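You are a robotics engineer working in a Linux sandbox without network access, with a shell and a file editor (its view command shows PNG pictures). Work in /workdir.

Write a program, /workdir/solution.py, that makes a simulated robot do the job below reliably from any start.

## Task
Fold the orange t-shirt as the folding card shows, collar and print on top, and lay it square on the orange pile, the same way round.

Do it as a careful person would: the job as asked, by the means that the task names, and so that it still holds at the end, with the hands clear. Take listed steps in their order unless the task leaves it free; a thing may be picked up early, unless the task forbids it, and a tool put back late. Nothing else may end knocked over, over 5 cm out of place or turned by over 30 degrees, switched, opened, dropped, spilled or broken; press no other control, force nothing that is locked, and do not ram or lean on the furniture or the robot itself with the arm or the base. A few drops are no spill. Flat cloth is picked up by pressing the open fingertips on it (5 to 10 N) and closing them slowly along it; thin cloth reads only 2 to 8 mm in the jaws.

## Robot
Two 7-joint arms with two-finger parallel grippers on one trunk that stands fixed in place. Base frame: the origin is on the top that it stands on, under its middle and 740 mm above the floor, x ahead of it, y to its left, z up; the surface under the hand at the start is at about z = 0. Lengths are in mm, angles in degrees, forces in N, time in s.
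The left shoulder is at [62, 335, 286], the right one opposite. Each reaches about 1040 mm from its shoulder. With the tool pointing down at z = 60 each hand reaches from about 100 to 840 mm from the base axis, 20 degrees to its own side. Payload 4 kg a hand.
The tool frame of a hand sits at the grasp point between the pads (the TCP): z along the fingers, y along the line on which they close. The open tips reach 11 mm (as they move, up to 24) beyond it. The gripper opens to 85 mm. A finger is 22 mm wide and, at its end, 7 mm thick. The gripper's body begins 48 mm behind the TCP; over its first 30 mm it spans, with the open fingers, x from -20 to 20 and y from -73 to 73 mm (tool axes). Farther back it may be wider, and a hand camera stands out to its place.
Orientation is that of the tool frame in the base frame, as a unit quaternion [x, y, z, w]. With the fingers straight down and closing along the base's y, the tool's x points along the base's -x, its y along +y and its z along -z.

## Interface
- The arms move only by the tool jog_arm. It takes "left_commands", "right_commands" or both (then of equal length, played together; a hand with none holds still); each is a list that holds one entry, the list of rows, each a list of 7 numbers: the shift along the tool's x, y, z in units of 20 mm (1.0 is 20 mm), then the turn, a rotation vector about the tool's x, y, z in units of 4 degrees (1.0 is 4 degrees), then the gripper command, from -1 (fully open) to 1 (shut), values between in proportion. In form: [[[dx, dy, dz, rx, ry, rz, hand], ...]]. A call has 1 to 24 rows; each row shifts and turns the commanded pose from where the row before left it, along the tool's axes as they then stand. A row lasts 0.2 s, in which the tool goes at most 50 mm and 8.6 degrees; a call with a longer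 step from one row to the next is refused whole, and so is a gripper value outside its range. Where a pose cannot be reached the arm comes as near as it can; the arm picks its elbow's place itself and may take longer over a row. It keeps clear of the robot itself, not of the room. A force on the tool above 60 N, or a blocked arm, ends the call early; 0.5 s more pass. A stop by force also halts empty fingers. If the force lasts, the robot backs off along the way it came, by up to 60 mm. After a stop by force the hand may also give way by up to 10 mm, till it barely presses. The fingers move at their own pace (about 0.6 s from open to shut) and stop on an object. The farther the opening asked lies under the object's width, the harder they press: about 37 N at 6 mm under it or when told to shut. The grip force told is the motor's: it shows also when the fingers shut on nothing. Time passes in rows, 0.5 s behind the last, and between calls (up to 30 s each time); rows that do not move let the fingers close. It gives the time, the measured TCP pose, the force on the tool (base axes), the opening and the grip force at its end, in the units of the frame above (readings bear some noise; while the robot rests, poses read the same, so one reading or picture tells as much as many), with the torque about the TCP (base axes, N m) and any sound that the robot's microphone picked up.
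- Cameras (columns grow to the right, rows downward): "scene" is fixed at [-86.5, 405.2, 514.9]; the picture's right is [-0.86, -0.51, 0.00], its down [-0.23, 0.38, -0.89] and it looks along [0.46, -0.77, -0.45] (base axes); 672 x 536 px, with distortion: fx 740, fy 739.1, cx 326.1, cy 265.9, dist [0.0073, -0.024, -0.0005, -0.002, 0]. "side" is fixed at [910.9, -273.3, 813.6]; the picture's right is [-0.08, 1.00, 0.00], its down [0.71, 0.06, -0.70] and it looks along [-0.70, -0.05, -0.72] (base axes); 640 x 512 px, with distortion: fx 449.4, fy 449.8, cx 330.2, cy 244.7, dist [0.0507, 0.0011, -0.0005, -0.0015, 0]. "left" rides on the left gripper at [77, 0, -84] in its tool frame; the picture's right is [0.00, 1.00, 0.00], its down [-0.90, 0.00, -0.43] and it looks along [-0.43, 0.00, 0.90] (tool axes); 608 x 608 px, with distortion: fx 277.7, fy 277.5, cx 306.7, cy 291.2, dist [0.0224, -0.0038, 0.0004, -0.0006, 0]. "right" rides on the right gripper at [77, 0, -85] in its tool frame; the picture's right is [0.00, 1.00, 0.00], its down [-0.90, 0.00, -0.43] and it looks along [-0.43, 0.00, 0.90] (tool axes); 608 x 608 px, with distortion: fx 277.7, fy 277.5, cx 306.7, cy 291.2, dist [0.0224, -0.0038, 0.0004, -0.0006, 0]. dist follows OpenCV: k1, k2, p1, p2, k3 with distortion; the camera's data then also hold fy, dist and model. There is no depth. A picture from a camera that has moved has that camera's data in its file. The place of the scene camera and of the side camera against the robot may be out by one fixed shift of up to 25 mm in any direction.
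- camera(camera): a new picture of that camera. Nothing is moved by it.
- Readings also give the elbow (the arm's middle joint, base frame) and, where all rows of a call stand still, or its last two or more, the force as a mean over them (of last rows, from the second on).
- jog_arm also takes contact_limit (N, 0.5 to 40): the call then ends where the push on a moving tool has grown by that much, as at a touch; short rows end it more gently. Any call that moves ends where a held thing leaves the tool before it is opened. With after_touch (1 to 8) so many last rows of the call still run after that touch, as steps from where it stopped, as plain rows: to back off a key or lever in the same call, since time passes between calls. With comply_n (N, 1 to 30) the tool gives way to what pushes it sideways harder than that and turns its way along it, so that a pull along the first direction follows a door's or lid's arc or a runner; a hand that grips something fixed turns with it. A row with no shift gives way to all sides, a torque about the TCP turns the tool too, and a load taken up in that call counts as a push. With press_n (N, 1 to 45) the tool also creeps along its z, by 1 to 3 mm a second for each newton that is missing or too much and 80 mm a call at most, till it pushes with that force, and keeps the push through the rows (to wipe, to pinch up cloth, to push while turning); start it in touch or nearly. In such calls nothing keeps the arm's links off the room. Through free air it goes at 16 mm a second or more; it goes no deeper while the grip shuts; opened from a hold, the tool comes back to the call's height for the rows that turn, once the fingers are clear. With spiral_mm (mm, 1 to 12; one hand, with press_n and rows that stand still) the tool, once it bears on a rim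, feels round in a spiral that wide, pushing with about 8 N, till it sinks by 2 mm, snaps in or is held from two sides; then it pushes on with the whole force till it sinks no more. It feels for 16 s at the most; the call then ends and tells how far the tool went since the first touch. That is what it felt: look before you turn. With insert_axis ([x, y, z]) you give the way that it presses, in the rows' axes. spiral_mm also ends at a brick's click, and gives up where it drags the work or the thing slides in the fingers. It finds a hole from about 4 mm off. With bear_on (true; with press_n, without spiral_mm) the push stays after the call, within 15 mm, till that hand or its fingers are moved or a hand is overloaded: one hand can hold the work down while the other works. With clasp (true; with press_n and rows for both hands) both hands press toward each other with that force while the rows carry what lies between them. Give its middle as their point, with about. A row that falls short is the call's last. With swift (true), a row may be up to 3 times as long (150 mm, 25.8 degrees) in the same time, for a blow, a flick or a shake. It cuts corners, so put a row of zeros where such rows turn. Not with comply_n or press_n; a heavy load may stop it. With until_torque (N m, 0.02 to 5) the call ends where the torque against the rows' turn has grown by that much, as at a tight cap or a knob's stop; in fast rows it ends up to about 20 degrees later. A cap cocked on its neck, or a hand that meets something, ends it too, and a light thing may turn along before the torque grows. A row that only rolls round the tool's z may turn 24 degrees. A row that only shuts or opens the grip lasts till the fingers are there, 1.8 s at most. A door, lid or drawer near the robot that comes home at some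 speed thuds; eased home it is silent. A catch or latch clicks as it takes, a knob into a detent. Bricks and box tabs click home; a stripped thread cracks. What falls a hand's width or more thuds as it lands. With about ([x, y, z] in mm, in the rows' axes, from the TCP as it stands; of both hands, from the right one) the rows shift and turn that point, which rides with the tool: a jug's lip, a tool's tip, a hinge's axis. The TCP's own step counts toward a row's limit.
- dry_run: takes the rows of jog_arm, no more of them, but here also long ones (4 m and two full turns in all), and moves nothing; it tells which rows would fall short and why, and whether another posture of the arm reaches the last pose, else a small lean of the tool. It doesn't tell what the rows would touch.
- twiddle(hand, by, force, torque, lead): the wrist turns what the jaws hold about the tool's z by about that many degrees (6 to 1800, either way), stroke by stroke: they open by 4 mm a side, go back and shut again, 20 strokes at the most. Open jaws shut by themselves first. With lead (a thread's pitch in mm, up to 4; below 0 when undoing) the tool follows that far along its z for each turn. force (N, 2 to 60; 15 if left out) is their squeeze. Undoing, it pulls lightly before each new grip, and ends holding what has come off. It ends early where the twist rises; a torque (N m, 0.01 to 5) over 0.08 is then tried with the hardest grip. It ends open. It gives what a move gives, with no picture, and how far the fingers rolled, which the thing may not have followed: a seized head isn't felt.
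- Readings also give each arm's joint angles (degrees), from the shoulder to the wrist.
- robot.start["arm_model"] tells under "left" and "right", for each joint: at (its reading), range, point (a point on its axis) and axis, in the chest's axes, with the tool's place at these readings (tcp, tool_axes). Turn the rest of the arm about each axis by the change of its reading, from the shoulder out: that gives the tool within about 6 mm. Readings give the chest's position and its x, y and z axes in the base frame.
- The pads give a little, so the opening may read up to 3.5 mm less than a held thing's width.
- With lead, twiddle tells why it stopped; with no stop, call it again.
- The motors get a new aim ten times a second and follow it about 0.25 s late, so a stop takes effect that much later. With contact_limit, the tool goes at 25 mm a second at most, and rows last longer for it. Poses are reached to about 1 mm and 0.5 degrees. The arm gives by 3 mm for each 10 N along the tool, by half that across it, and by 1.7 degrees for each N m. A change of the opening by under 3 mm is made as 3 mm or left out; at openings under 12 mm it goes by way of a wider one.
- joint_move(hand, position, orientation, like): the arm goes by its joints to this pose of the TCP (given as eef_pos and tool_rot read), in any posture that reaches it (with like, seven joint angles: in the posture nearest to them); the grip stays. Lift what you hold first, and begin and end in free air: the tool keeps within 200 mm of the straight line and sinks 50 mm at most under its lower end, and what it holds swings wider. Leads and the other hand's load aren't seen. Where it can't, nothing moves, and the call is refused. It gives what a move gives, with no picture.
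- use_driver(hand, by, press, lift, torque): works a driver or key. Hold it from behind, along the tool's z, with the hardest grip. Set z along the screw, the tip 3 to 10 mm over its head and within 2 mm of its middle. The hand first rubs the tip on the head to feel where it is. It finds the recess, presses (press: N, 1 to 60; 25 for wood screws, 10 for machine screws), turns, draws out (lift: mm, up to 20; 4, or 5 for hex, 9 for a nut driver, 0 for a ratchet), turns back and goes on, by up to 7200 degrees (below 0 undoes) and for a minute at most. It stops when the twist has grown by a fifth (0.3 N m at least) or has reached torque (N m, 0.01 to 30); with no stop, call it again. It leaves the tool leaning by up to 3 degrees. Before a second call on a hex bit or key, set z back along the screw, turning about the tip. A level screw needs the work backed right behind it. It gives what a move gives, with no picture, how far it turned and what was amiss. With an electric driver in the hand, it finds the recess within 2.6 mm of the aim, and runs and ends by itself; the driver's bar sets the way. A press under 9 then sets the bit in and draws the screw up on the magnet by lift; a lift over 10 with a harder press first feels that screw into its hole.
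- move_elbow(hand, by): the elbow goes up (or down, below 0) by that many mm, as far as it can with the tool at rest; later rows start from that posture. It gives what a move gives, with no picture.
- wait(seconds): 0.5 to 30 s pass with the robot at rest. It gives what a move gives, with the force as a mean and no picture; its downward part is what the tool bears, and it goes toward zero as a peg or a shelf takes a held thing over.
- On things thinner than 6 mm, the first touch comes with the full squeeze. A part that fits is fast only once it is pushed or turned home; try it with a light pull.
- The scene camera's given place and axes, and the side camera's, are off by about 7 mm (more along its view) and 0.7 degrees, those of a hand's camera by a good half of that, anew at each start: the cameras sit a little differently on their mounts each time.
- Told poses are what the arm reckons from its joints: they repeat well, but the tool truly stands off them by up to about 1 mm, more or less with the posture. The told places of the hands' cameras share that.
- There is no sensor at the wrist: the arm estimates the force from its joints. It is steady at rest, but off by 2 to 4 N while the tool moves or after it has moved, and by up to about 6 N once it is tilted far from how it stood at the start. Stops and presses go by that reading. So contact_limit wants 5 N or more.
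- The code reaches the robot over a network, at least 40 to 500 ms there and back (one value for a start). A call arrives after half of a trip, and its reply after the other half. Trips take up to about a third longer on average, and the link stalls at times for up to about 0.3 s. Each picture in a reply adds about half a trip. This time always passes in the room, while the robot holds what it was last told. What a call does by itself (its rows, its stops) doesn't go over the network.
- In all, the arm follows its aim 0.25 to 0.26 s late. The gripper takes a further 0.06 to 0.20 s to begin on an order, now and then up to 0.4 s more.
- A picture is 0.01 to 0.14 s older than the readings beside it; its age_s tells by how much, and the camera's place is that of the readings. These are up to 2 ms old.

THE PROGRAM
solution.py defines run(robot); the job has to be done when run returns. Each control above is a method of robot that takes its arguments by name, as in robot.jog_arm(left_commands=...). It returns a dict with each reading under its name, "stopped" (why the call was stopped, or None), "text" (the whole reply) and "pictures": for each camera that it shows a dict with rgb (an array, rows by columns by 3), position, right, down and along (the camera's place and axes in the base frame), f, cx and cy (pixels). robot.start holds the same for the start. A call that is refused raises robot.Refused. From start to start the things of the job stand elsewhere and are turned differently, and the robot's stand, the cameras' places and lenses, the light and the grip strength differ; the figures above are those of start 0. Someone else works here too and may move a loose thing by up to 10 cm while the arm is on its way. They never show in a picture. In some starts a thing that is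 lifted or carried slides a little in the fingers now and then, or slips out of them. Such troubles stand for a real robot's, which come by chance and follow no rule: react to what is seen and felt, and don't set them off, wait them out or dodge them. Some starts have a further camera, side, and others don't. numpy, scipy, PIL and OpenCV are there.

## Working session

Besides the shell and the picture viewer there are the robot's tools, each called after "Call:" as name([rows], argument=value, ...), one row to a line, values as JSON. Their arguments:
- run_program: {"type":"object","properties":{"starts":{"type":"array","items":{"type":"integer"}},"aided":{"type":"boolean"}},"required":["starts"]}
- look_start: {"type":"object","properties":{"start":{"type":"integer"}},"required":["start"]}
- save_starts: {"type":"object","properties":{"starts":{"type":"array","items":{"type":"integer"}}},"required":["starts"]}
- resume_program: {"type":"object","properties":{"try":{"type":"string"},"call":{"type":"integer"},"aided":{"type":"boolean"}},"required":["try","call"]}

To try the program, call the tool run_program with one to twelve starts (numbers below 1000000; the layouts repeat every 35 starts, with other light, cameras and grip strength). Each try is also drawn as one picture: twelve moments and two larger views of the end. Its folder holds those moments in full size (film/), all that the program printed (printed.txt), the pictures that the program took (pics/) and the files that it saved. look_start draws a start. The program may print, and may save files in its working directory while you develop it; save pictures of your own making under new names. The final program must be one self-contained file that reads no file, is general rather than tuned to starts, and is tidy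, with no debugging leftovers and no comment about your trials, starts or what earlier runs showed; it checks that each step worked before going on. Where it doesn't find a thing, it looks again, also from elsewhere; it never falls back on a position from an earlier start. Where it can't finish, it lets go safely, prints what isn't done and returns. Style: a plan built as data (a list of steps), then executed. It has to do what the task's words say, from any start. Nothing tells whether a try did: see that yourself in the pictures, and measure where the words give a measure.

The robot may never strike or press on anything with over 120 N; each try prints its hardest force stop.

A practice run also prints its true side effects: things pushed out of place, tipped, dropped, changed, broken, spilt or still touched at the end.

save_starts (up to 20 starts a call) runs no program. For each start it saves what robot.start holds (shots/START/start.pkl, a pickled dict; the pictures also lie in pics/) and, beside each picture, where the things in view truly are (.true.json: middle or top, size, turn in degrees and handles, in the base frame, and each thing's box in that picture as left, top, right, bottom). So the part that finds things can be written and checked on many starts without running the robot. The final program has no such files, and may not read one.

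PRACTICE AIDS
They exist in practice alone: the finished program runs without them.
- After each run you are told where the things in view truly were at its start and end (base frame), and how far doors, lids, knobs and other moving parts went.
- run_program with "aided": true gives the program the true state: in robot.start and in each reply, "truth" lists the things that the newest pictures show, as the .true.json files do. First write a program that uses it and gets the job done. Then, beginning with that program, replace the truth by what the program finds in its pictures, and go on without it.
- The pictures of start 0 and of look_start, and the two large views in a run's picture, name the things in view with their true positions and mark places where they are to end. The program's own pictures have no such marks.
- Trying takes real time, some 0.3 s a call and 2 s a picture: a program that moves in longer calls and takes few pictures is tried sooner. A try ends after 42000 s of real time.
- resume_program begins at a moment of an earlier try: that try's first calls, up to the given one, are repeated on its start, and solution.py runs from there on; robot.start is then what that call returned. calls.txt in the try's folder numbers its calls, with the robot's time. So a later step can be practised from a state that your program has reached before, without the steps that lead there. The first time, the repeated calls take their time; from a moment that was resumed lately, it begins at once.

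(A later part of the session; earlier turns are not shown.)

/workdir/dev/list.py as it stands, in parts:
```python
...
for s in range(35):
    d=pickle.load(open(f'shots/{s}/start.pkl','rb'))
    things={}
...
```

View /workdir/view/a.png

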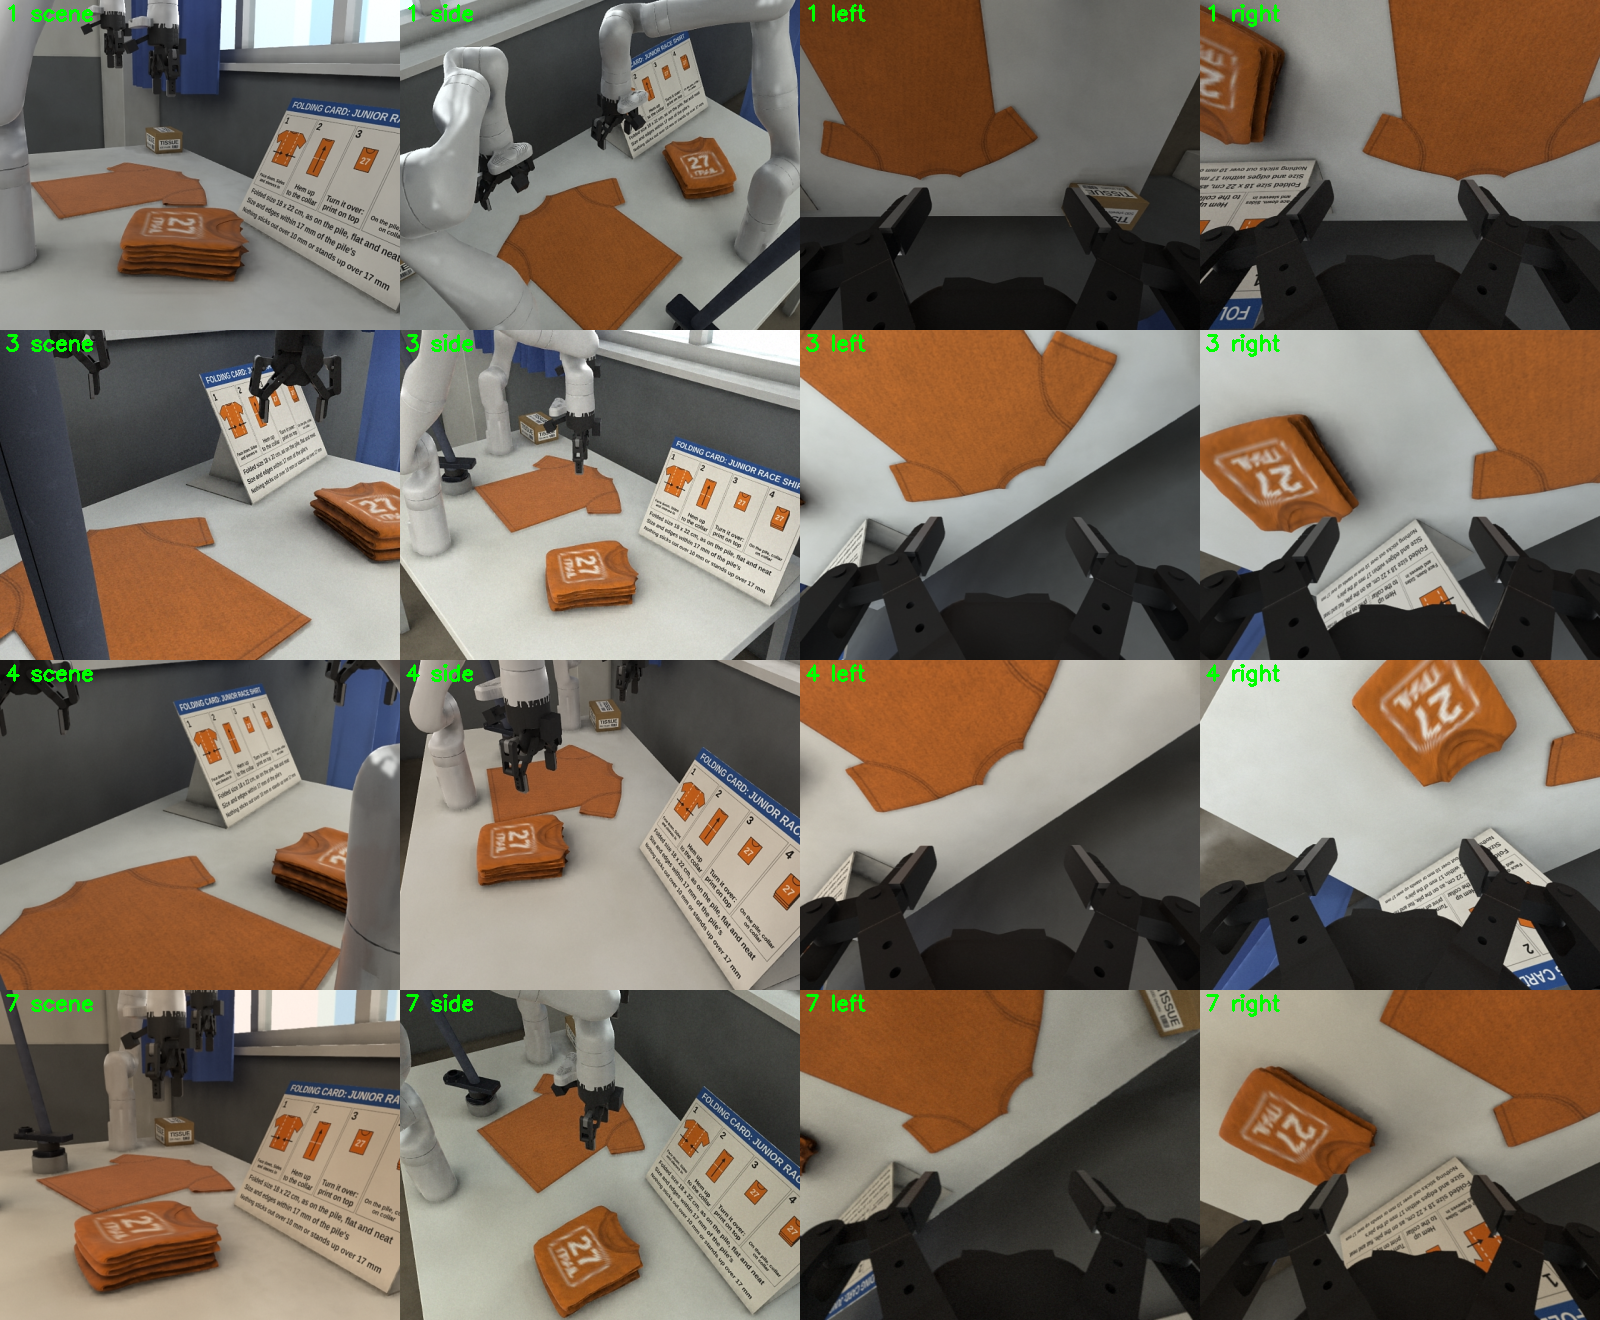

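View /workdir/view/b.png

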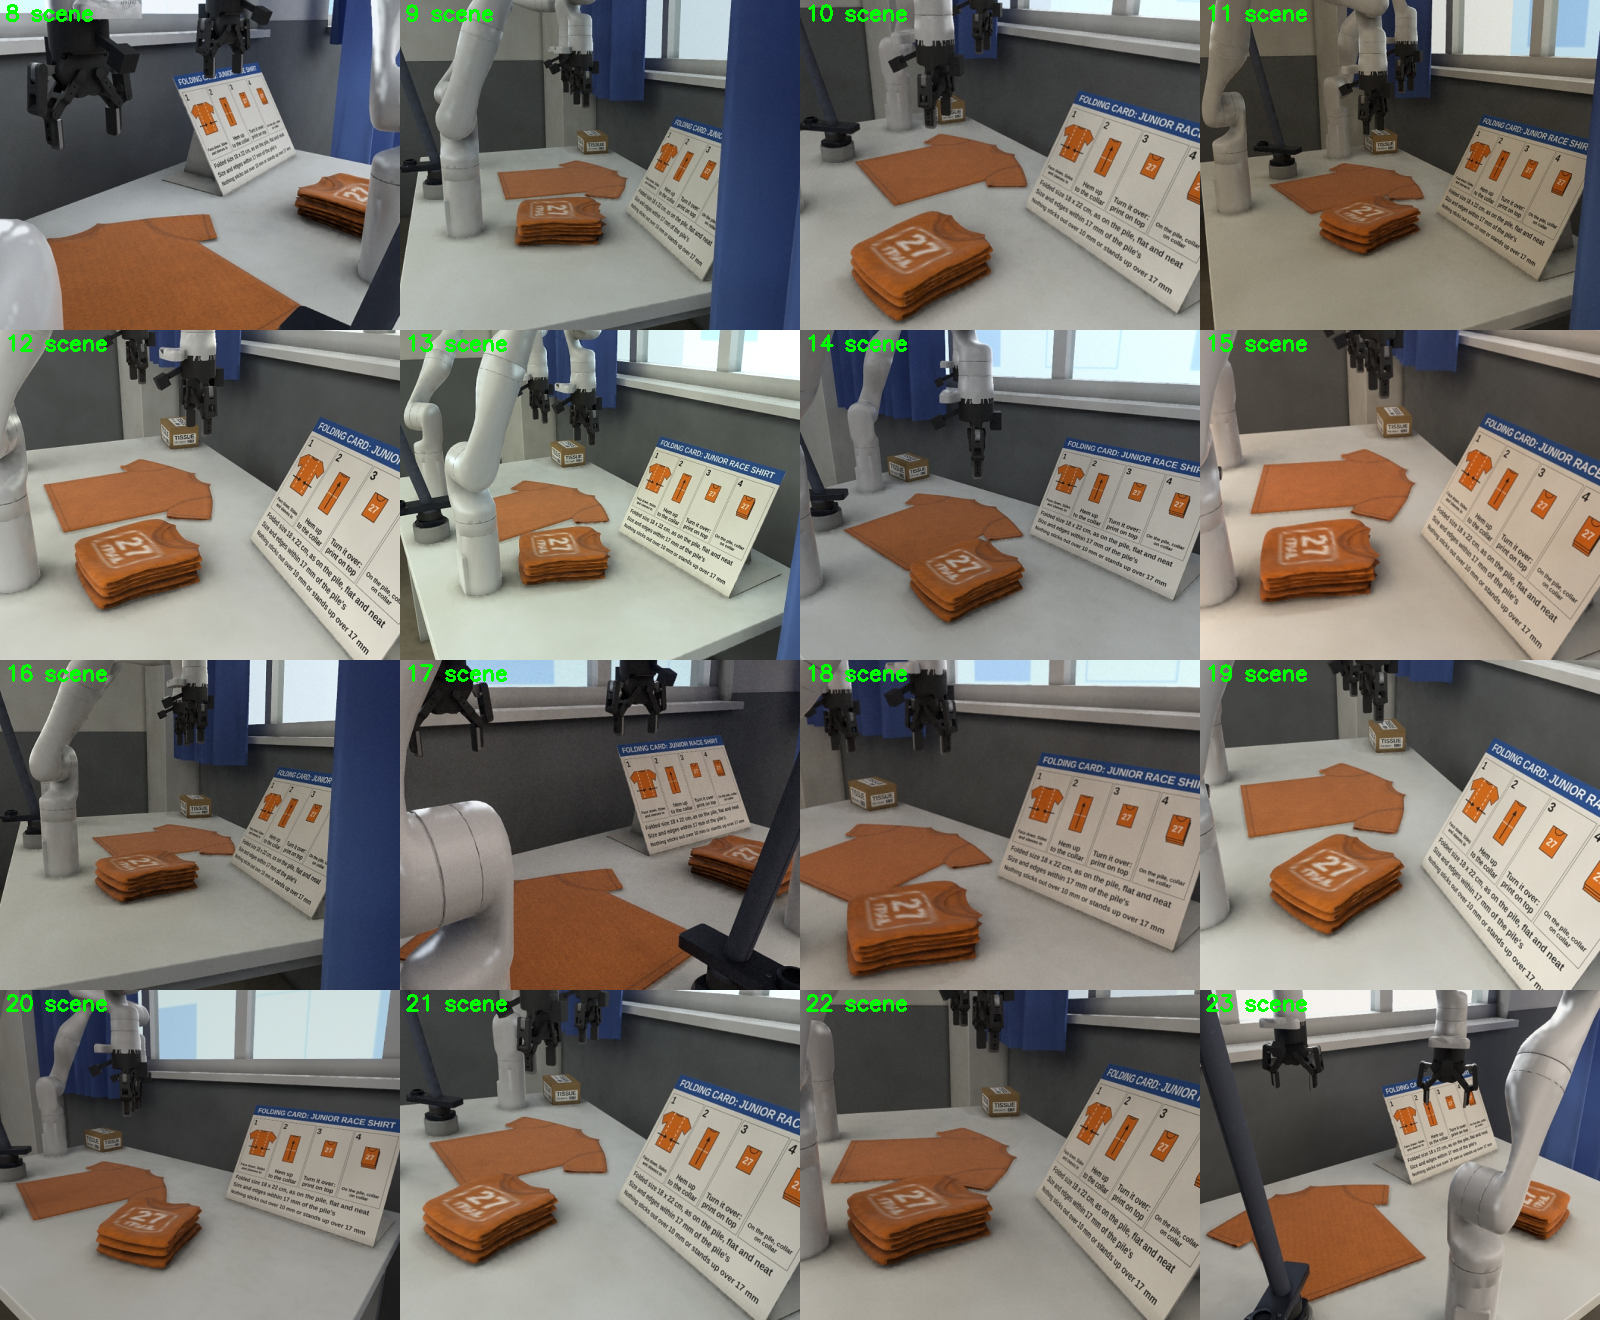

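```bash
cd /workdir; python3 -c "
import cv2
a=cv2.imread('shots/13/pics/000_scene.png'); b=cv2.imread('shots/22/pics/000_scene.png'); c=cv2.imread('shots/18/pics/000_scene.png')
print(a.shape,b.shape,c.shape)
h,w=c.shape[:2]
c=c[int(h*.25):int(h*.85),int(w*.47):]
h,w=a.shape[:2]
a=a[int(h*.3):int(h*.85),int(w*.5):]
c=cv2.resize(c,None,fx=900/c.shape[0],fy=900/c.shape[0],interpolation=cv2.INTER_CUBIC)
a=cv2.resize(a,None,fx=900/a.shape[0],fy=900/a.shape[0],interpolation=cv2.INTER_CUBIC)
cv2.imwrite('view/a.png',cv2.hconcat([a,c]))
"
```

```text
(536, 672, 3) (536, 672, 3) (536, 672, 3)
```

View /workdir/view/a.png

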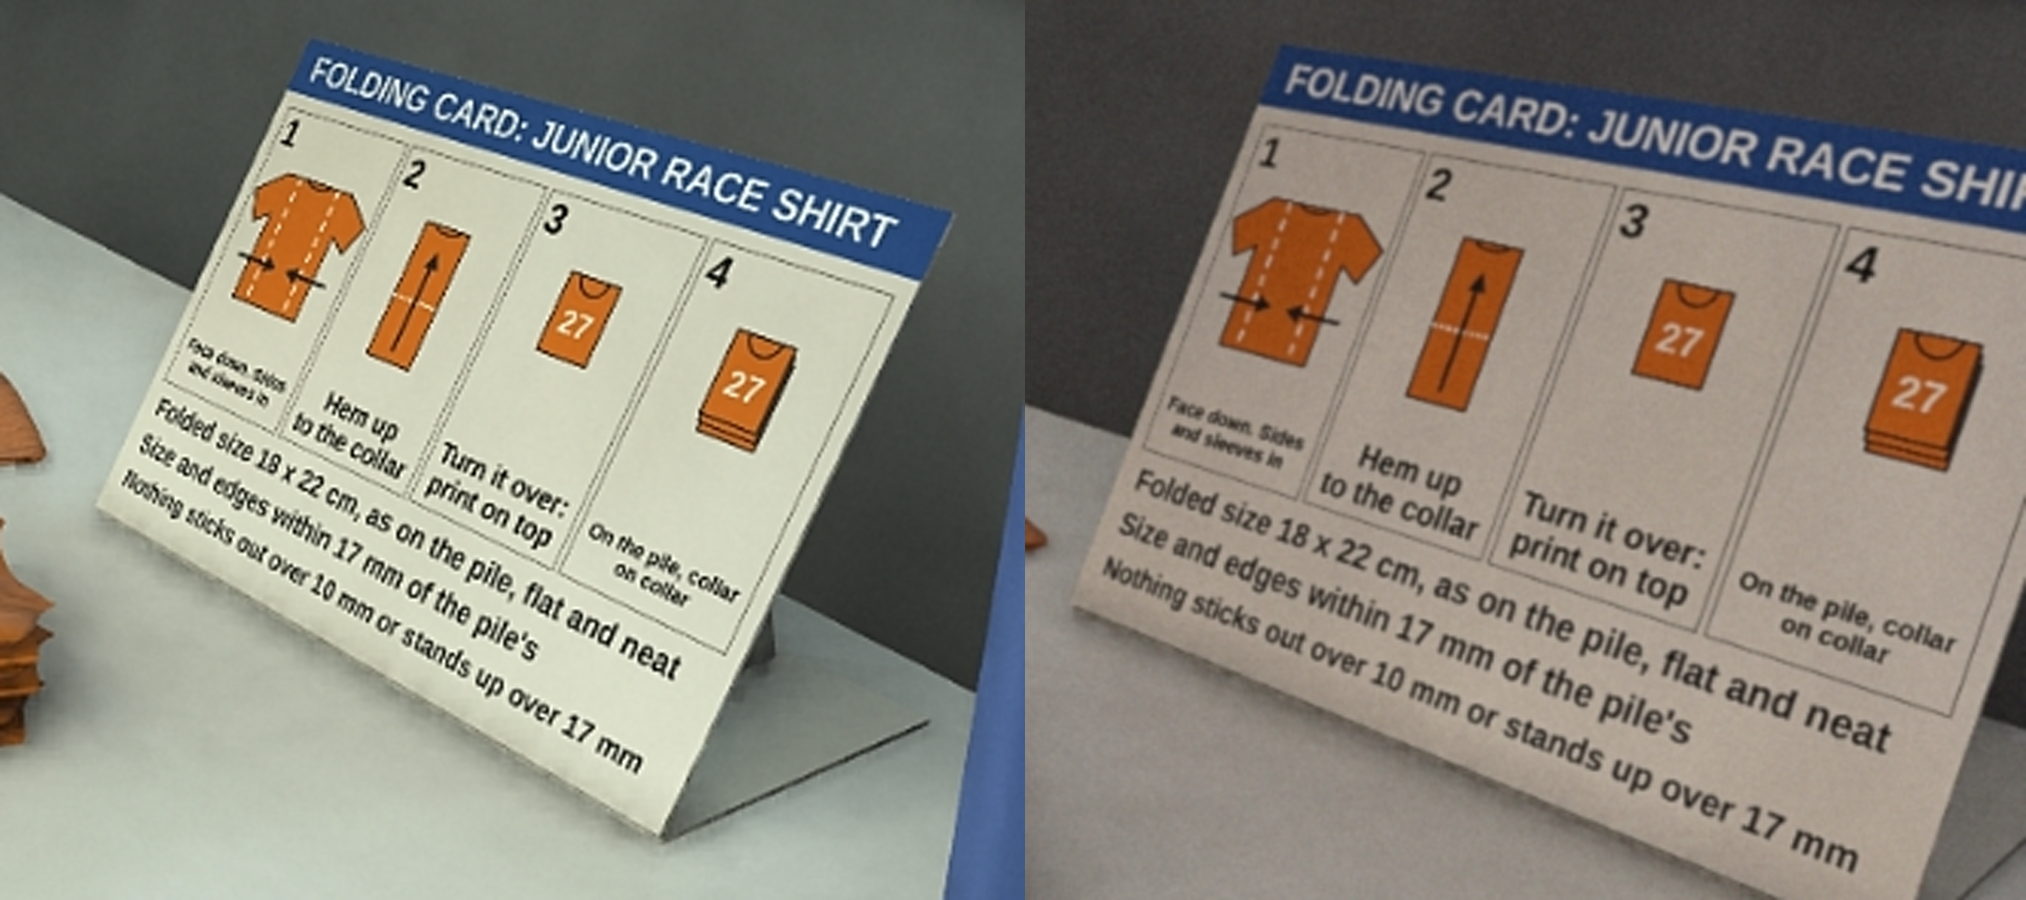

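```bash
cd /workdir; cat > dev/lib.py <<'E'
import time, pickle
import numpy as np, cv2
from scipy.spatial.transform import Rotation as Rot, Slerp

R0 = np.diag([-1.0, 1.0, -1.0])
UP = np.array([0, 0, 1.0])
HANDS = ("left", "right")

def unit(v):
    v = np.asarray(v, float); return v / np.linalg.norm(v)
def heading(deg):
    return np.array([np.cos(np.radians(deg)), np.sin(np.radians(deg)), 0.0])
def tool(yaw, lean=0.0, toward=0.0):
    """Tool pointing down, turned by yaw, its body leaning by lean degrees toward the heading."""
    R = Rot.from_euler("z", yaw, degrees=True).as_matrix() @ R0
    return Rot.from_rotvec(np.radians(lean) * np.cross(UP, heading(toward))).as_matrix() @ R
def grip_of(mm):
    return float(np.clip(1 - 2 * mm / 85.0, -1, 1))

class Bot:
    def __init__(s, robot):
        s.r = robot; s.last = robot.start; s.n = 0
        s.open = {h: (85.0 if s.last[h + "_opening"] > 83 else s.last[h + "_opening"]) for h in HANDS}
        for h in HANDS:
            if s.last[h + "_finger_force"] > 5: s.open[h] = 0.0
    def pos(s, h): return np.array(s.last[h + "_eef_pos"], float)
    def rot(s, h): return Rot.from_quat(s.last[h + "_tool_rot"]).as_matrix()
    def force(s, h): return np.array(s.last[h + "_force"], float)
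    def log(s, tag):
        L = s.last
        print(f"[{s.n}] {tag} t={L['t']:.1f} stop={L['stopped']}", *[f"| {h[0]} {np.round(s.pos(h),1)} F{np.round(s.force(h),1)} o{L[h+'_opening']} g{L[h+'_finger_force']} j{np.round(L[h+'_joint angles']).astype(int)}" for h in HANDS])
    def call(s, name, tag="", **kw):
        t0 = time.time()
        r = getattr(s.r, name)(**kw); s.n += 1
        if "left_eef_pos" in r: s.last = r
        s.log(f"{name} {tag} ({time.time()-t0:.1f}s)")
        return r
    def rows(s, p, R, poses):
        out = []
        for q, Q, o in poses:
            d = R.T @ (q - p) / 20.0
            w = np.degrees(Rot.from_matrix(R.T @ Q).as_rotvec()) / 4.0
            out.append([*map(float, d), *map(float, w), grip_of(o)])
            p, R = q, Q
        return out
    def path(s, tag="", step=30.0, turn=7.0, **ways):
        """ways: hand -> list of (pos, R, opening or None)."""
        opts = {k: ways.pop(k) for k in list(ways) if k not in HANDS}
        cur = {h: (s.pos(h), s.rot(h), s.open[h]) for h in ways}
        start = dict(cur)
        dense = {h: [] for h in ways}
        for i in range(len(next(iter(ways.values())))):
            tg = {}
            n = 1
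            for h in ways:
                p, R, o = cur[h]; w = ways[h][i]
                q = p if w[0] is None else np.asarray(w[0], float)
                Q = R if len(w) < 2 or w[1] is None else w[1]
                oo = o if len(w) < 3 or w[2] is None else w[2]
                rv = Rot.from_matrix(R.T @ Q).as_rotvec()
                n = max(n, int(np.ceil(np.linalg.norm(q - p) / step)), int(np.ceil(np.degrees(np.linalg.norm(rv)) / turn)))
                tg[h] = (q, Q, oo, rv)
            for h in ways:
                p, R, o = cur[h]; q, Q, oo, rv = tg[h]
                for k in range(1, n + 1):
                    f = k / n
                    dense[h].append((p + f * (q - p), R @ Rot.from_rotvec(f * rv).as_matrix(), o + f * (oo - o)))
                cur[h] = (q, Q, oo)
        rows = {h: s.rows(start[h][0], start[h][1], dense[h]) for h in ways}
        N = len(next(iter(rows.values())))
        for a in range(0, N, 24):
            r = s.call("jog_arm", tag, **{h + "_commands": [rows[h][a:a + 24]] for h in ways}, **opts)
            for h in ways: s.open[h] = dense[h][min(a + 24, N) - 1][2]
            if r["stopped"]: break
        return r
    def snap(s, cam, name=None):
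        r = s.r.camera(camera=cam); s.n += 1
        p = r["pictures"][cam]
        if name: pickle.dump(p, open(name + ".pkl", "wb"))
        s.truth = r.get("truth")
        return p

def shirt_truth(truth):
    T = truth["things"] if isinstance(truth, dict) else truth
    return [t for t in T if "neck" in t][0]
def shirt_frame(truth):
    sh = shirt_truth(truth)
    oc = np.array(sh["own_corners"]); hem = (oc[0] + oc[1]) / 2; v = np.array(sh["neck"]) - hem
    yaw = np.degrees(np.arctan2(v[1], v[0])); hem[2] = 0
    return hem, yaw
E
cat > dev/e1.py <<'E'
def run(robot):
    b = Bot(robot)
    print(robot.start.get("truth"))
    hem, yaw = shirt_frame(robot.start["truth"])
    u, v = heading(yaw), heading(yaw + 90)
    P = lambda a, c, z: hem + a * u + c * v + z * UP
    r = b.path("look", step=45, left=[(P(200, 0, 380), tool(yaw))], right=[([400, -400, 300], tool(0))])
    print(r["text"]); print(r.keys(), list(r.get("pictures", {})))
    b.snap("left", "look0")
    b.path("over", step=45, left=[(P(25, 166, 60), tool(yaw), 50)])
    b.snap("left")
    b.path("down", left=[(P(25, 166, 30),)])
    r = b.path("touch", left=[(P(25, 166, 10),)], contact_limit=6)
    print(r["text"])
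    b.snap("left")
    r = b.path("close", left=[(None, None, o) for o in [50, 50, 50, 45, 40, 35, 30, 25, 20, 15, 10, 5, 0, 0, 0]], press_n=7)
    print(r["text"])
    b.snap("left")
    b.path("lift", step=10, left=[(P(25, 150, 70),)])
    b.snap("left"); b.snap("scene"); b.snap("side")
    b.path("look", step=45, right=[(P(0, -50, 100), tool(yaw + 45, 30, yaw - 90))])
    b.snap("right")
    print(b.truth)
E
cat dev/lib.py dev/e1.py > solution.py
```

```text
(no output)
```

Call:
run_program(starts=[17], aided=true)

```text
start 17: the program ran to its end; ended at 16 s after 15 calls; force stops 0; side effects: none; picture: runs/004_start17/film.png
truly, at the start (base frame, mm): orange t-shirt middle [348.0, 52.0, 2.0], its own corners (two of the hem, then the upper outer ends) [[139.0, -142.0, 2.0], [98.0, 188.0, 2.0], [431.0, 316.0, 3.0], [493.0, -185.0, 3.0]], the middle of its top edge [549.0, 77.0, 2.0], 100% lying open; folded orange t-shirt middle [278.0, -424.0, 52.0], turned -83.0 degrees; folded orange t-shirt middle [285.0, -413.0, 31.0], turned -82.0 degrees; folded orange t-shirt middle [280.0, -421.0, 10.0], turned -84.0 degrees
truly, at the end (base frame, mm): orange t-shirt middle [348.0, 52.0, 2.0], its own corners (two of the hem, then the upper outer ends) [[139.0, -142.0, 2.0], [98.0, 188.0, 2.0], [431.0, 316.0, 3.0], [493.0, -185.0, 3.0]], the middle of its top edge [549.0, 77.0, 2.0], 100% lying open; folded orange t-shirt middle [278.0, -424.0, 52.0], turned -83.0 degrees; folded orange t-shirt middle [285.0, -413.0, 31.0], turned -82.0 degrees; folded orange t-shirt middle [280.0, -421.0, 10.0], turned -84.0 degrees
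 tool's z of: [160.0, -270.0]
chest position: [0.0, -0.1, 285.9]
chest axes: [[1.0, 0.0, 0.0], [0.0, 1.0, 0.0], [0.0, 0.0, 1.0]]
[8] jog_arm close (1.2s) t=10.4 stop=None | l [155.5 164.8 109.8] F[ 0.6 -0.5  1.2] o50.5 g0.1 j[  7  18 -63 145  32  31  76] | r [ 399.7 -399.8  299.3] F[1.  1.4 1.5] o85.2 g0.1 j[-71  27 -86 100  28  80 160]
t: 10.4
left_eef_pos: [155.5, 164.8, 109.8]
left_tool_rot: [-0.062, 0.998, 0.002, -0.003]
left_force: [0.6, -0.5, 1.2]
left_mean force: [0.34, -0.91, 0.13]
left_ft_torque: [-0.04, 0.19, -0.13]
left_opening: 50.5
left_finger_force: 0.1
left_joint angles: [6.7, 17.7, -63.0, 145.2, 31.7, 30.7, 76.3]
left_elbow: [183.0, 323.9, 688.0]
left hand out of reach, approached as far as the arm can: row 3 (row 3: joint 4 at its end (1 is at the shoulder); short by 0.0 mm and 0.0 degrees)
right_eef_pos: [399.7, -399.8, 299.3]
right_tool_rot: [0.0, 1.0, 0.0, 0.0]
right_force: [1.0, 1.4, 1.5]
right_mean force: [1.02, 1.47, 1.56]
right_ft_torque: [-0.39, 0.29, 0.0]
right_opening: 85.2
right_finger_force: 0.1
right_joint angles: [-71.0, 27.3, -86.0, 99.6, 27.7, 79.6, 160.1]
right_elbow: [109.9, -510.8, 663.0]
left joints allow a turn about the tool's z of: [130.0, -220.0]
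chest position: [0.0, -0.1, 285.9]
chest axes: [[1.0, 0.0, 0.0], [0.0, 1.0, 0.0], [0.0, 0.0, 1.0]]
[10] jog_arm lift (1.4s) t=12.0 stop=None | l [155.6 164.4 109.8] F[-1.4 -1.8  0.5] o0.0 g20.3 j[  1  24 -74 145  42  36  63] | r [ 399.7 -399.8  299.3] F[1.  1.5 1.5] o85.2 g0.0 j[-71  27 -86 100  28  80 160]
[14] jog_arm look (3.1s) t=15.5 stop=None | l [155.7 164.4 109.8] F[-1.2 -1.8  0.8] o0.0 g20.7 j[  1  24 -74 145  42  36  63] | r [ 209.7 -139.6  162.1] F[ 1.2 -1.   0.8] o85.2 g0.1 j[-51  25 -98 145  24  25 150]
[{'name': 'orange t-shirt', 'centre': [348.0, 52.0, 2.0], 'corners': [[493.0, -185.0, 3.0], [431.0, 316.0, 3.0], [98.0, 188.0, 2.0], [139.0, -142.0, 2.0]], 'top_z': 8.0, 'own_corners': [[139.0, -142.0, 2.0], [98.0, 188.0, 2.0], [431.0, 316.0, 3.0], [493.0, -185.0, 3.0]], 'lies_open': 1.0, 'neck': [549.0, 77.0, 2.0]}, {'name': 'folded orange t-shirt', 'centre': [278.0, -424.0, 52.0], 'size': [189.0, 229.0, 21.0], 'yaw': -83.0, 'tilt': 0, 'foot_top_z': [42.0, 62.0]}, {'name': 'folded orange t-shirt', 'centre': [285.0, -413.0, 31.0], 'size': [189.0, 229.0, 21.0], 'yaw': -82.0, 'tilt': 0, 'foot_top_z': [18.0, 43.0]}, {'name': 'folded orange t-shirt', 'centre': [280.0, -421.0, 10.0], 'size': [189.0, 229.0, 21.0], 'yaw': -84.0, 'tilt': 0, 'foot_top_z': [-2.0, 22.0]}]
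```

```bash
cd /workdir; ls runs/004_start17 runs/004_start17/*/; cat runs/004_start17/calls.txt | cut -c1-200; cut -c1-330 runs/004_start17/printed.txt | sed -n 2,48p
```

```text
runs/004_start17:
calls.txt
film
film.png
look0.pkl
pics
printed.txt
solution.py

runs/004_start17/film/:
00_0s.png
01_0s.png
02_6s.png
03_6s.png
04_6s.png
05_12s.png
06_12s.png
07_13s.png
08_13s.png
09_13s.png
10_16s.png
11_16s.png

runs/004_start17/pics/:
000_left.json
000_left.png
000_right.json
000_right.png
000_scene.json
000_scene.png
000_side.json
000_side.png
002_left.json
002_left.png
005_left.json
005_left.png
008_left.json
008_left.png
010_left.json
010_left.png
013_left.json
013_left.png
014_scene.json
014_scene.png
015_side.json
015_side.png
017_right.json
017_right.png
1 2.4 s jog_arm
2 2.6 s camera
3 6.3 s jog_arm
4 6.5 s camera
5 7.7 s jog_arm
6 8.8 s jog_arm
7 9.0 s camera
8 10.4 s jog_arm
9 10.6 s camera
10 12.0 s jog_arm
11 12.2 s camera
12 12.5 s camera
13 12.8 s camera
14 15.5 s jog_arm
15 15.7 s camera
[1] jog_arm look (2.2s) t=2.4 stop=None | l [317.5  48.6 379.9] F[-1.5  0.1  0.6] o85.2 g0.1 j[ 18  12 -37  82   7  88 118] | r [ 399.7 -399.9  299.2] F[1.1 1.4 1.5] o85.2 g0.1 j[-71  27 -86 100  28  80 160]
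t: 2.4
left_eef_pos: [317.5, 48.6, 379.9]
left_tool_rot: [-0.062, 0.998, -0.002, 0.001]
left_force: [-1.5, 0.1, 0.6]
left_ft_torque: [-0.05, -0.19, -0.07]
left_opening: 85.2
left_finger_force: 0.1
left_joint angles: [18.4, 11.9, -36.8, 82.2, 7.1, 88.0, 118.2]
left_elbow: [141.1, 309.9, 698.1]
right_eef_pos: [399.7, -399.9, 299.2]
right_tool_rot: [0.0, 1.0, 0.0, 0.0]
right_force: [1.1, 1.4, 1.5]
right_ft_torque: [-0.38, 0.31, 0.0]
right_opening: 85.2
right_finger_force: 0.1
right_joint angles: [-71.0, 27.3, -86.0, 99.6, 27.7, 79.6, 160.1]
right_elbow: [109.9, -510.8, 663.0]
left joints allow a turn about the tool's z of: [60.0, -300.0]
right joints allow a turn about the tool's z of: [360.0, -50.0]
chest position: [0.0, -0.1, 285.9]
chest axes: [[1.0, 0.0, 0.0], [0.0, 1.0, 0.0], [0.0, 0.0, 1.0]]
dict_keys(['stopped', 'text', 't', 'left_eef_pos', 'left_tool_rot', 'left_force', 'left_ft_torque', 'left_opening', 'left_finger_force', 'left_joint angles', 'left_elbow', 'right_eef_pos', 'right_tool_rot', 'right_force', 'right_ft_torque', 'right_opening', 'right_finger_force', 'right_joint angles', 'right_elbow', "left joints 
[3] jog_arm over (3.4s) t=6.3 stop=None | l [155.6 165.7 116.7] F[ 0.8 -0.4  0.1] o54.2 g0.1 j[ 16  11 -49 145  17  30  94] | r [ 399.7 -399.8  299.3] F[0.9 1.5 1.5] o85.2 g0.1 j[-71  27 -86 100  28  80 160]
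[5] jog_arm down (1.2s) t=7.7 stop=None | l [154.8 166.6 115.6] F[ 0.3 -0.8  0.2] o50.5 g0.0 j[  9  14 -58 145  23  30  86] | r [ 399.7 -399.8  299.3] F[1.1 1.4 1.4] o85.2 g0.0 j[-71  27 -86 100  28  80 160]
[6] jog_arm touch (1.1s) t=8.8 stop=None | l [154.9 166.4 114.5] F[ 0.8 -0.5 -1.1] o50.5 g0.1 j[  4  17 -65 145  30  32  78] | r [ 399.7 -399.9  299.3] F[1.1 1.5 1.5] o85.2 g0.1 j[-71  27 -86 100  28  80 160]
t: 8.8
left_eef_pos: [154.9, 166.4, 114.5]
left_tool_rot: [-0.063, 0.998, 0.003, -0.002]
left_force: [0.8, -0.5, -1.1]
left_ft_torque: [0.09, 0.0, -0.04]
left_opening: 50.5
left_finger_force: 0.1
left_joint angles: [4.2, 16.9, -65.4, 144.9, 29.7, 31.9, 78.3]
left_elbow: [176.8, 330.8, 690.0]
left hand out of reach, approached as far as the arm can: row 1 (row 1: joint 4 at its end (1 is at the shoulder); short by 27.0 mm and 0.0 degrees)
right_eef_pos: [399.7, -399.9, 299.3]
right_tool_rot: [0.0, 1.0, 0.0, 0.0]
right_force: [1.1, 1.5, 1.5]
right_ft_torque: [-0.39, 0.3, 0.0]
right_opening: 85.2
right_finger_force: 0.1
right_joint angles: [-71.1, 27.3, -86.0, 99.6, 27.7, 79.6, 160.1]
right_elbow: [109.9, -510.8, 663.0]
left joints allow a turn about the tool's z of: [160.0, -270.0]
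chest position: [0.0, -0.1, 285.9]
chest axes: [[1.0, 0.0, 0.0], [0.0, 1.0, 0.0], [0.0, 0.0, 1.0]]
```

View /workdir/runs/004_start17/film.png

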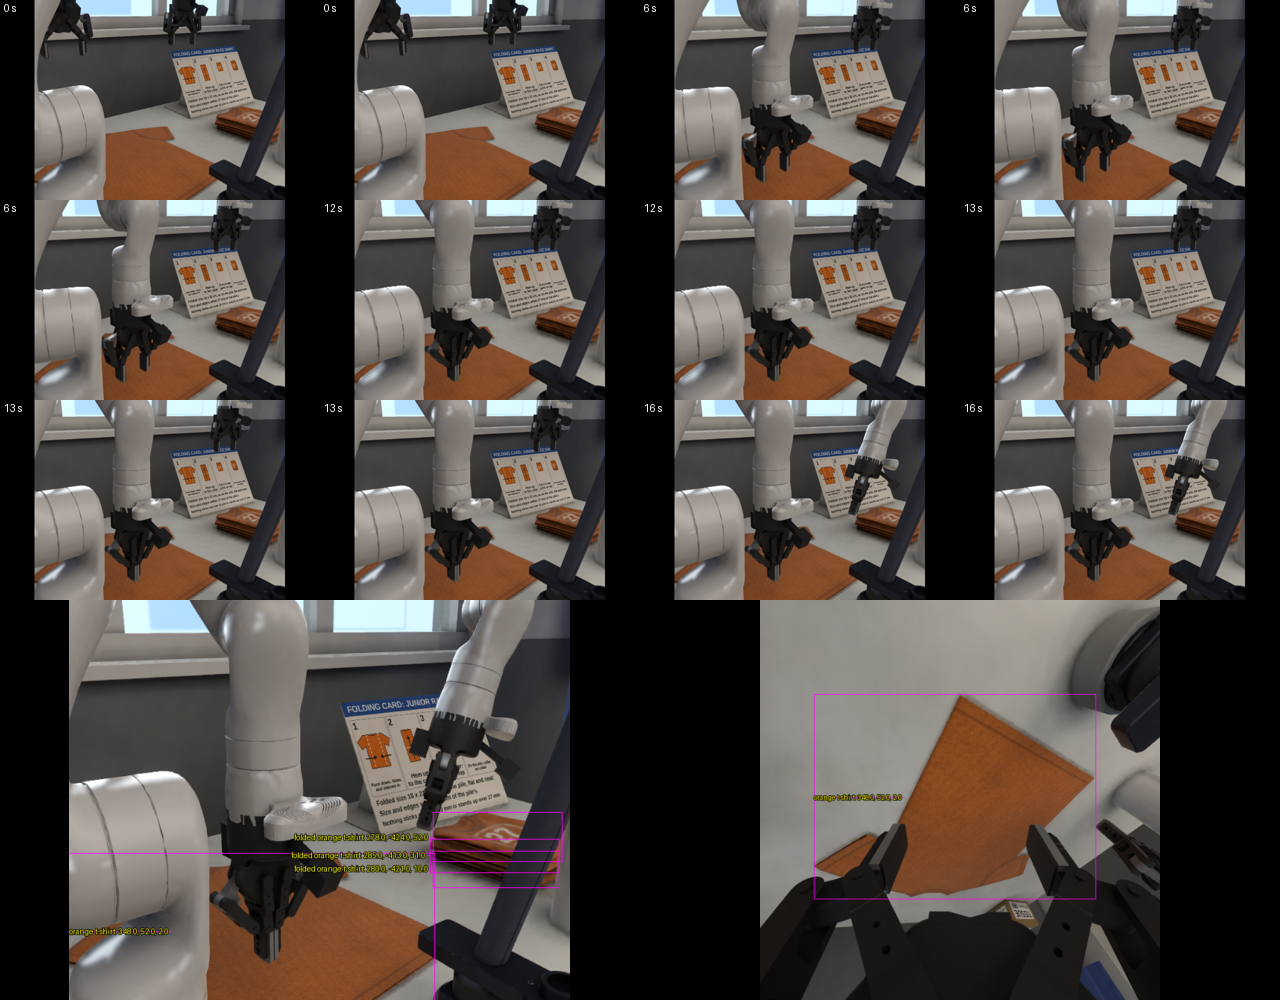

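```bash
cd /workdir; cat > dev/geo.py <<'E'
import pickle, json, glob, numpy as np, cv2
def project(pic, P):
    P=np.asarray(P,float); d=P-np.asarray(pic['position'])
    z=d@pic['along']; zz=np.maximum(z,1e-3)
    x=d@pic['right']/zz; y=d@pic['down']/zz
    k1,k2,p1,p2,k3=pic.get('dist',np.zeros(5))
    r2=np.minimum(x*x+y*y,4); g=1+k1*r2+k2*r2*r2+k3*r2**3
    u=pic['f']*(x*g+2*p1*x*y+p2*(r2+2*x*x))+pic['cx']; v=pic.get('fy',pic['f'])*(y*g+p1*(r2+2*y*y)+2*p2*x*y)+pic['cy']
    u=np.where(z>1,u,-1e4)
    return np.stack([u,v],-1)
def ortho(pic, centre, yaw, size, res=1.0, z=3):
    """up in picture = heading yaw"""
    h,w=int(size[0]/res),int(size[1]/res)
    a=(h/2-np.arange(h)-.5)*res; c=(w/2-np.arange(w)-.5)*res
    A,C=np.meshgrid(a,c,indexing='ij')
    cs,sn=np.cos(np.radians(yaw)),np.sin(np.radians(yaw))
    P=np.stack([centre[0]+A*cs-C*sn,centre[1]+A*sn+C*cs,np.full_like(A,z)],-1)
    uv=project(pic,P).astype(np.float32)
    return cv2.remap(pic['rgb'],uv[...,0],uv[...,1],cv2.INTER_CUBIC)
def truth(s):
    things={}
    for f in glob.glob(f'/workdir/shots/{s}/pics/*.true.json'):
        for t in json.load(open(f))['things']: things[(t['name'],tuple(t['centre']))]=t
    return list(things.values())
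def loadpic(path):
    p=json.load(open(path[:-4]+'.json')); p={k:(np.array(v) if isinstance(v,list) else v) for k,v in p.items()}
    p['rgb']=cv2.imread(path)[:,:,::-1].copy(); return p
E
cat > dev/map.py <<'E'
import sys; sys.path.insert(0,'dev')
from geo import *
ims=[]
for s in range(35):
    d=pickle.load(open(f'shots/{s}/start.pkl','rb'))
    res=5.0
    im=ortho(d['pictures']['side'],(350,-100),0,(1300,1400),res)[:,:,::-1].copy()
    px=lambda p:(int(140-(p[1]+100)/res),int(130-(p[0]-350)/res))
    for y in (330,-330):
        cv2.circle(im,px((60,y)),int(243/res),(255,0,0),1); cv2.circle(im,px((60,y)),int(46/res),(255,0,0),1)
    cv2.circle(im,px((0,0)),2,(0,0,255),-1)
    for t in truth(s):
        if 'size' in t:
            a=np.radians(t['yaw']); e1=np.array([np.cos(a),np.sin(a)]); e2=np.array([-e1[1],e1[0]])
            c=np.array(t['centre'][:2]); pts=[px(c+i*e1*t['size'][0]/2+j*e2*t['size'][1]/2) for i,j in((1,1),(1,-1),(-1,-1),(-1,1))]
            cv2.polylines(im,[np.array(pts)],True,(0,255,0),1)
        else:
            cv2.polylines(im,[np.array([px(p) for p in t['own_corners']])],True,(0,255,255),1)
    cv2.putText(im,str(s),(5,20),0,0.7,(0,255,0),2); ims.append(im)
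cv2.imwrite('view/a.png',np.vstack([np.hstack(ims[i:i+7]) for i in range(0,35,7)]))
E
python3 dev/map.py
```

```text
(no output)
```

View /workdir/view/a.png

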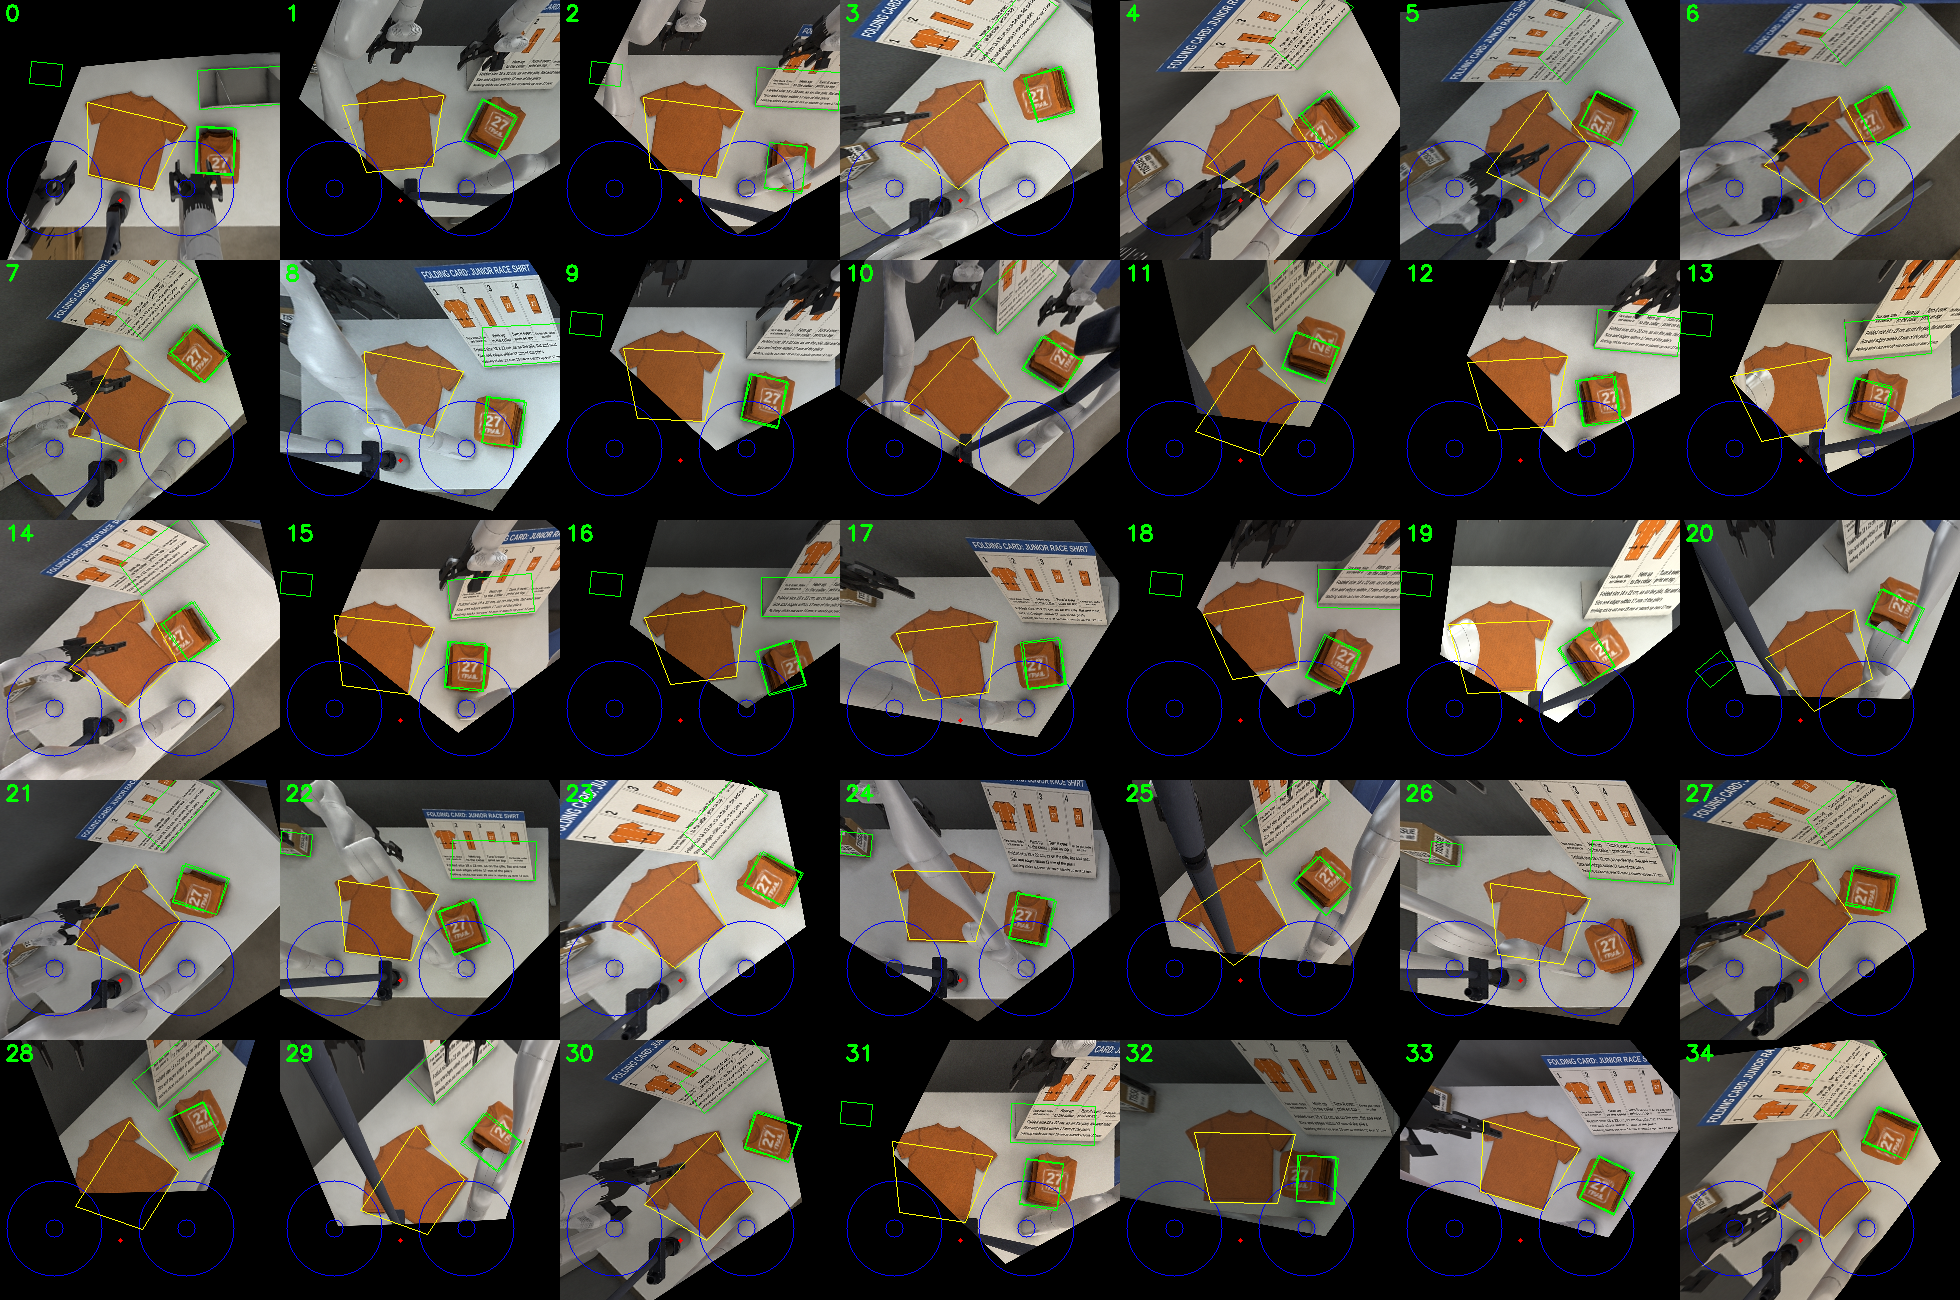

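```bash
cd /workdir; cat > dev/o1.py <<'E'
import sys; sys.path.insert(0,'dev')
from geo import *
p=loadpic('runs/004_start17/pics/002_left.png')
hem=np.array([118.5,23]); yaw=np.degrees(np.arctan2(54,430.5))
u=np.array([np.cos(np.radians(yaw)),np.sin(np.radians(yaw))])
im=ortho(p,hem+220*u,yaw,(600,600),0.6)[:,:,::-1].copy()
for k in range(-300,301,50):
    x=int(500-k/0.6); cv2.line(im,(x,0),(x,1000),(255,255,0),1); cv2.putText(im,str(k),(x+2,15),0,0.45,(0,0,0),1)
for k in range(-50,501,50):
    y=int(500-(k-220)/0.6); cv2.line(im,(0,y),(1000,y),(255,255,0),1); cv2.putText(im,str(k),(2,y-2),0,0.45,(0,0,0),1)
cv2.imwrite('view/a.png',im)
E
python3 dev/o1.py
```

```text
(no output)
```

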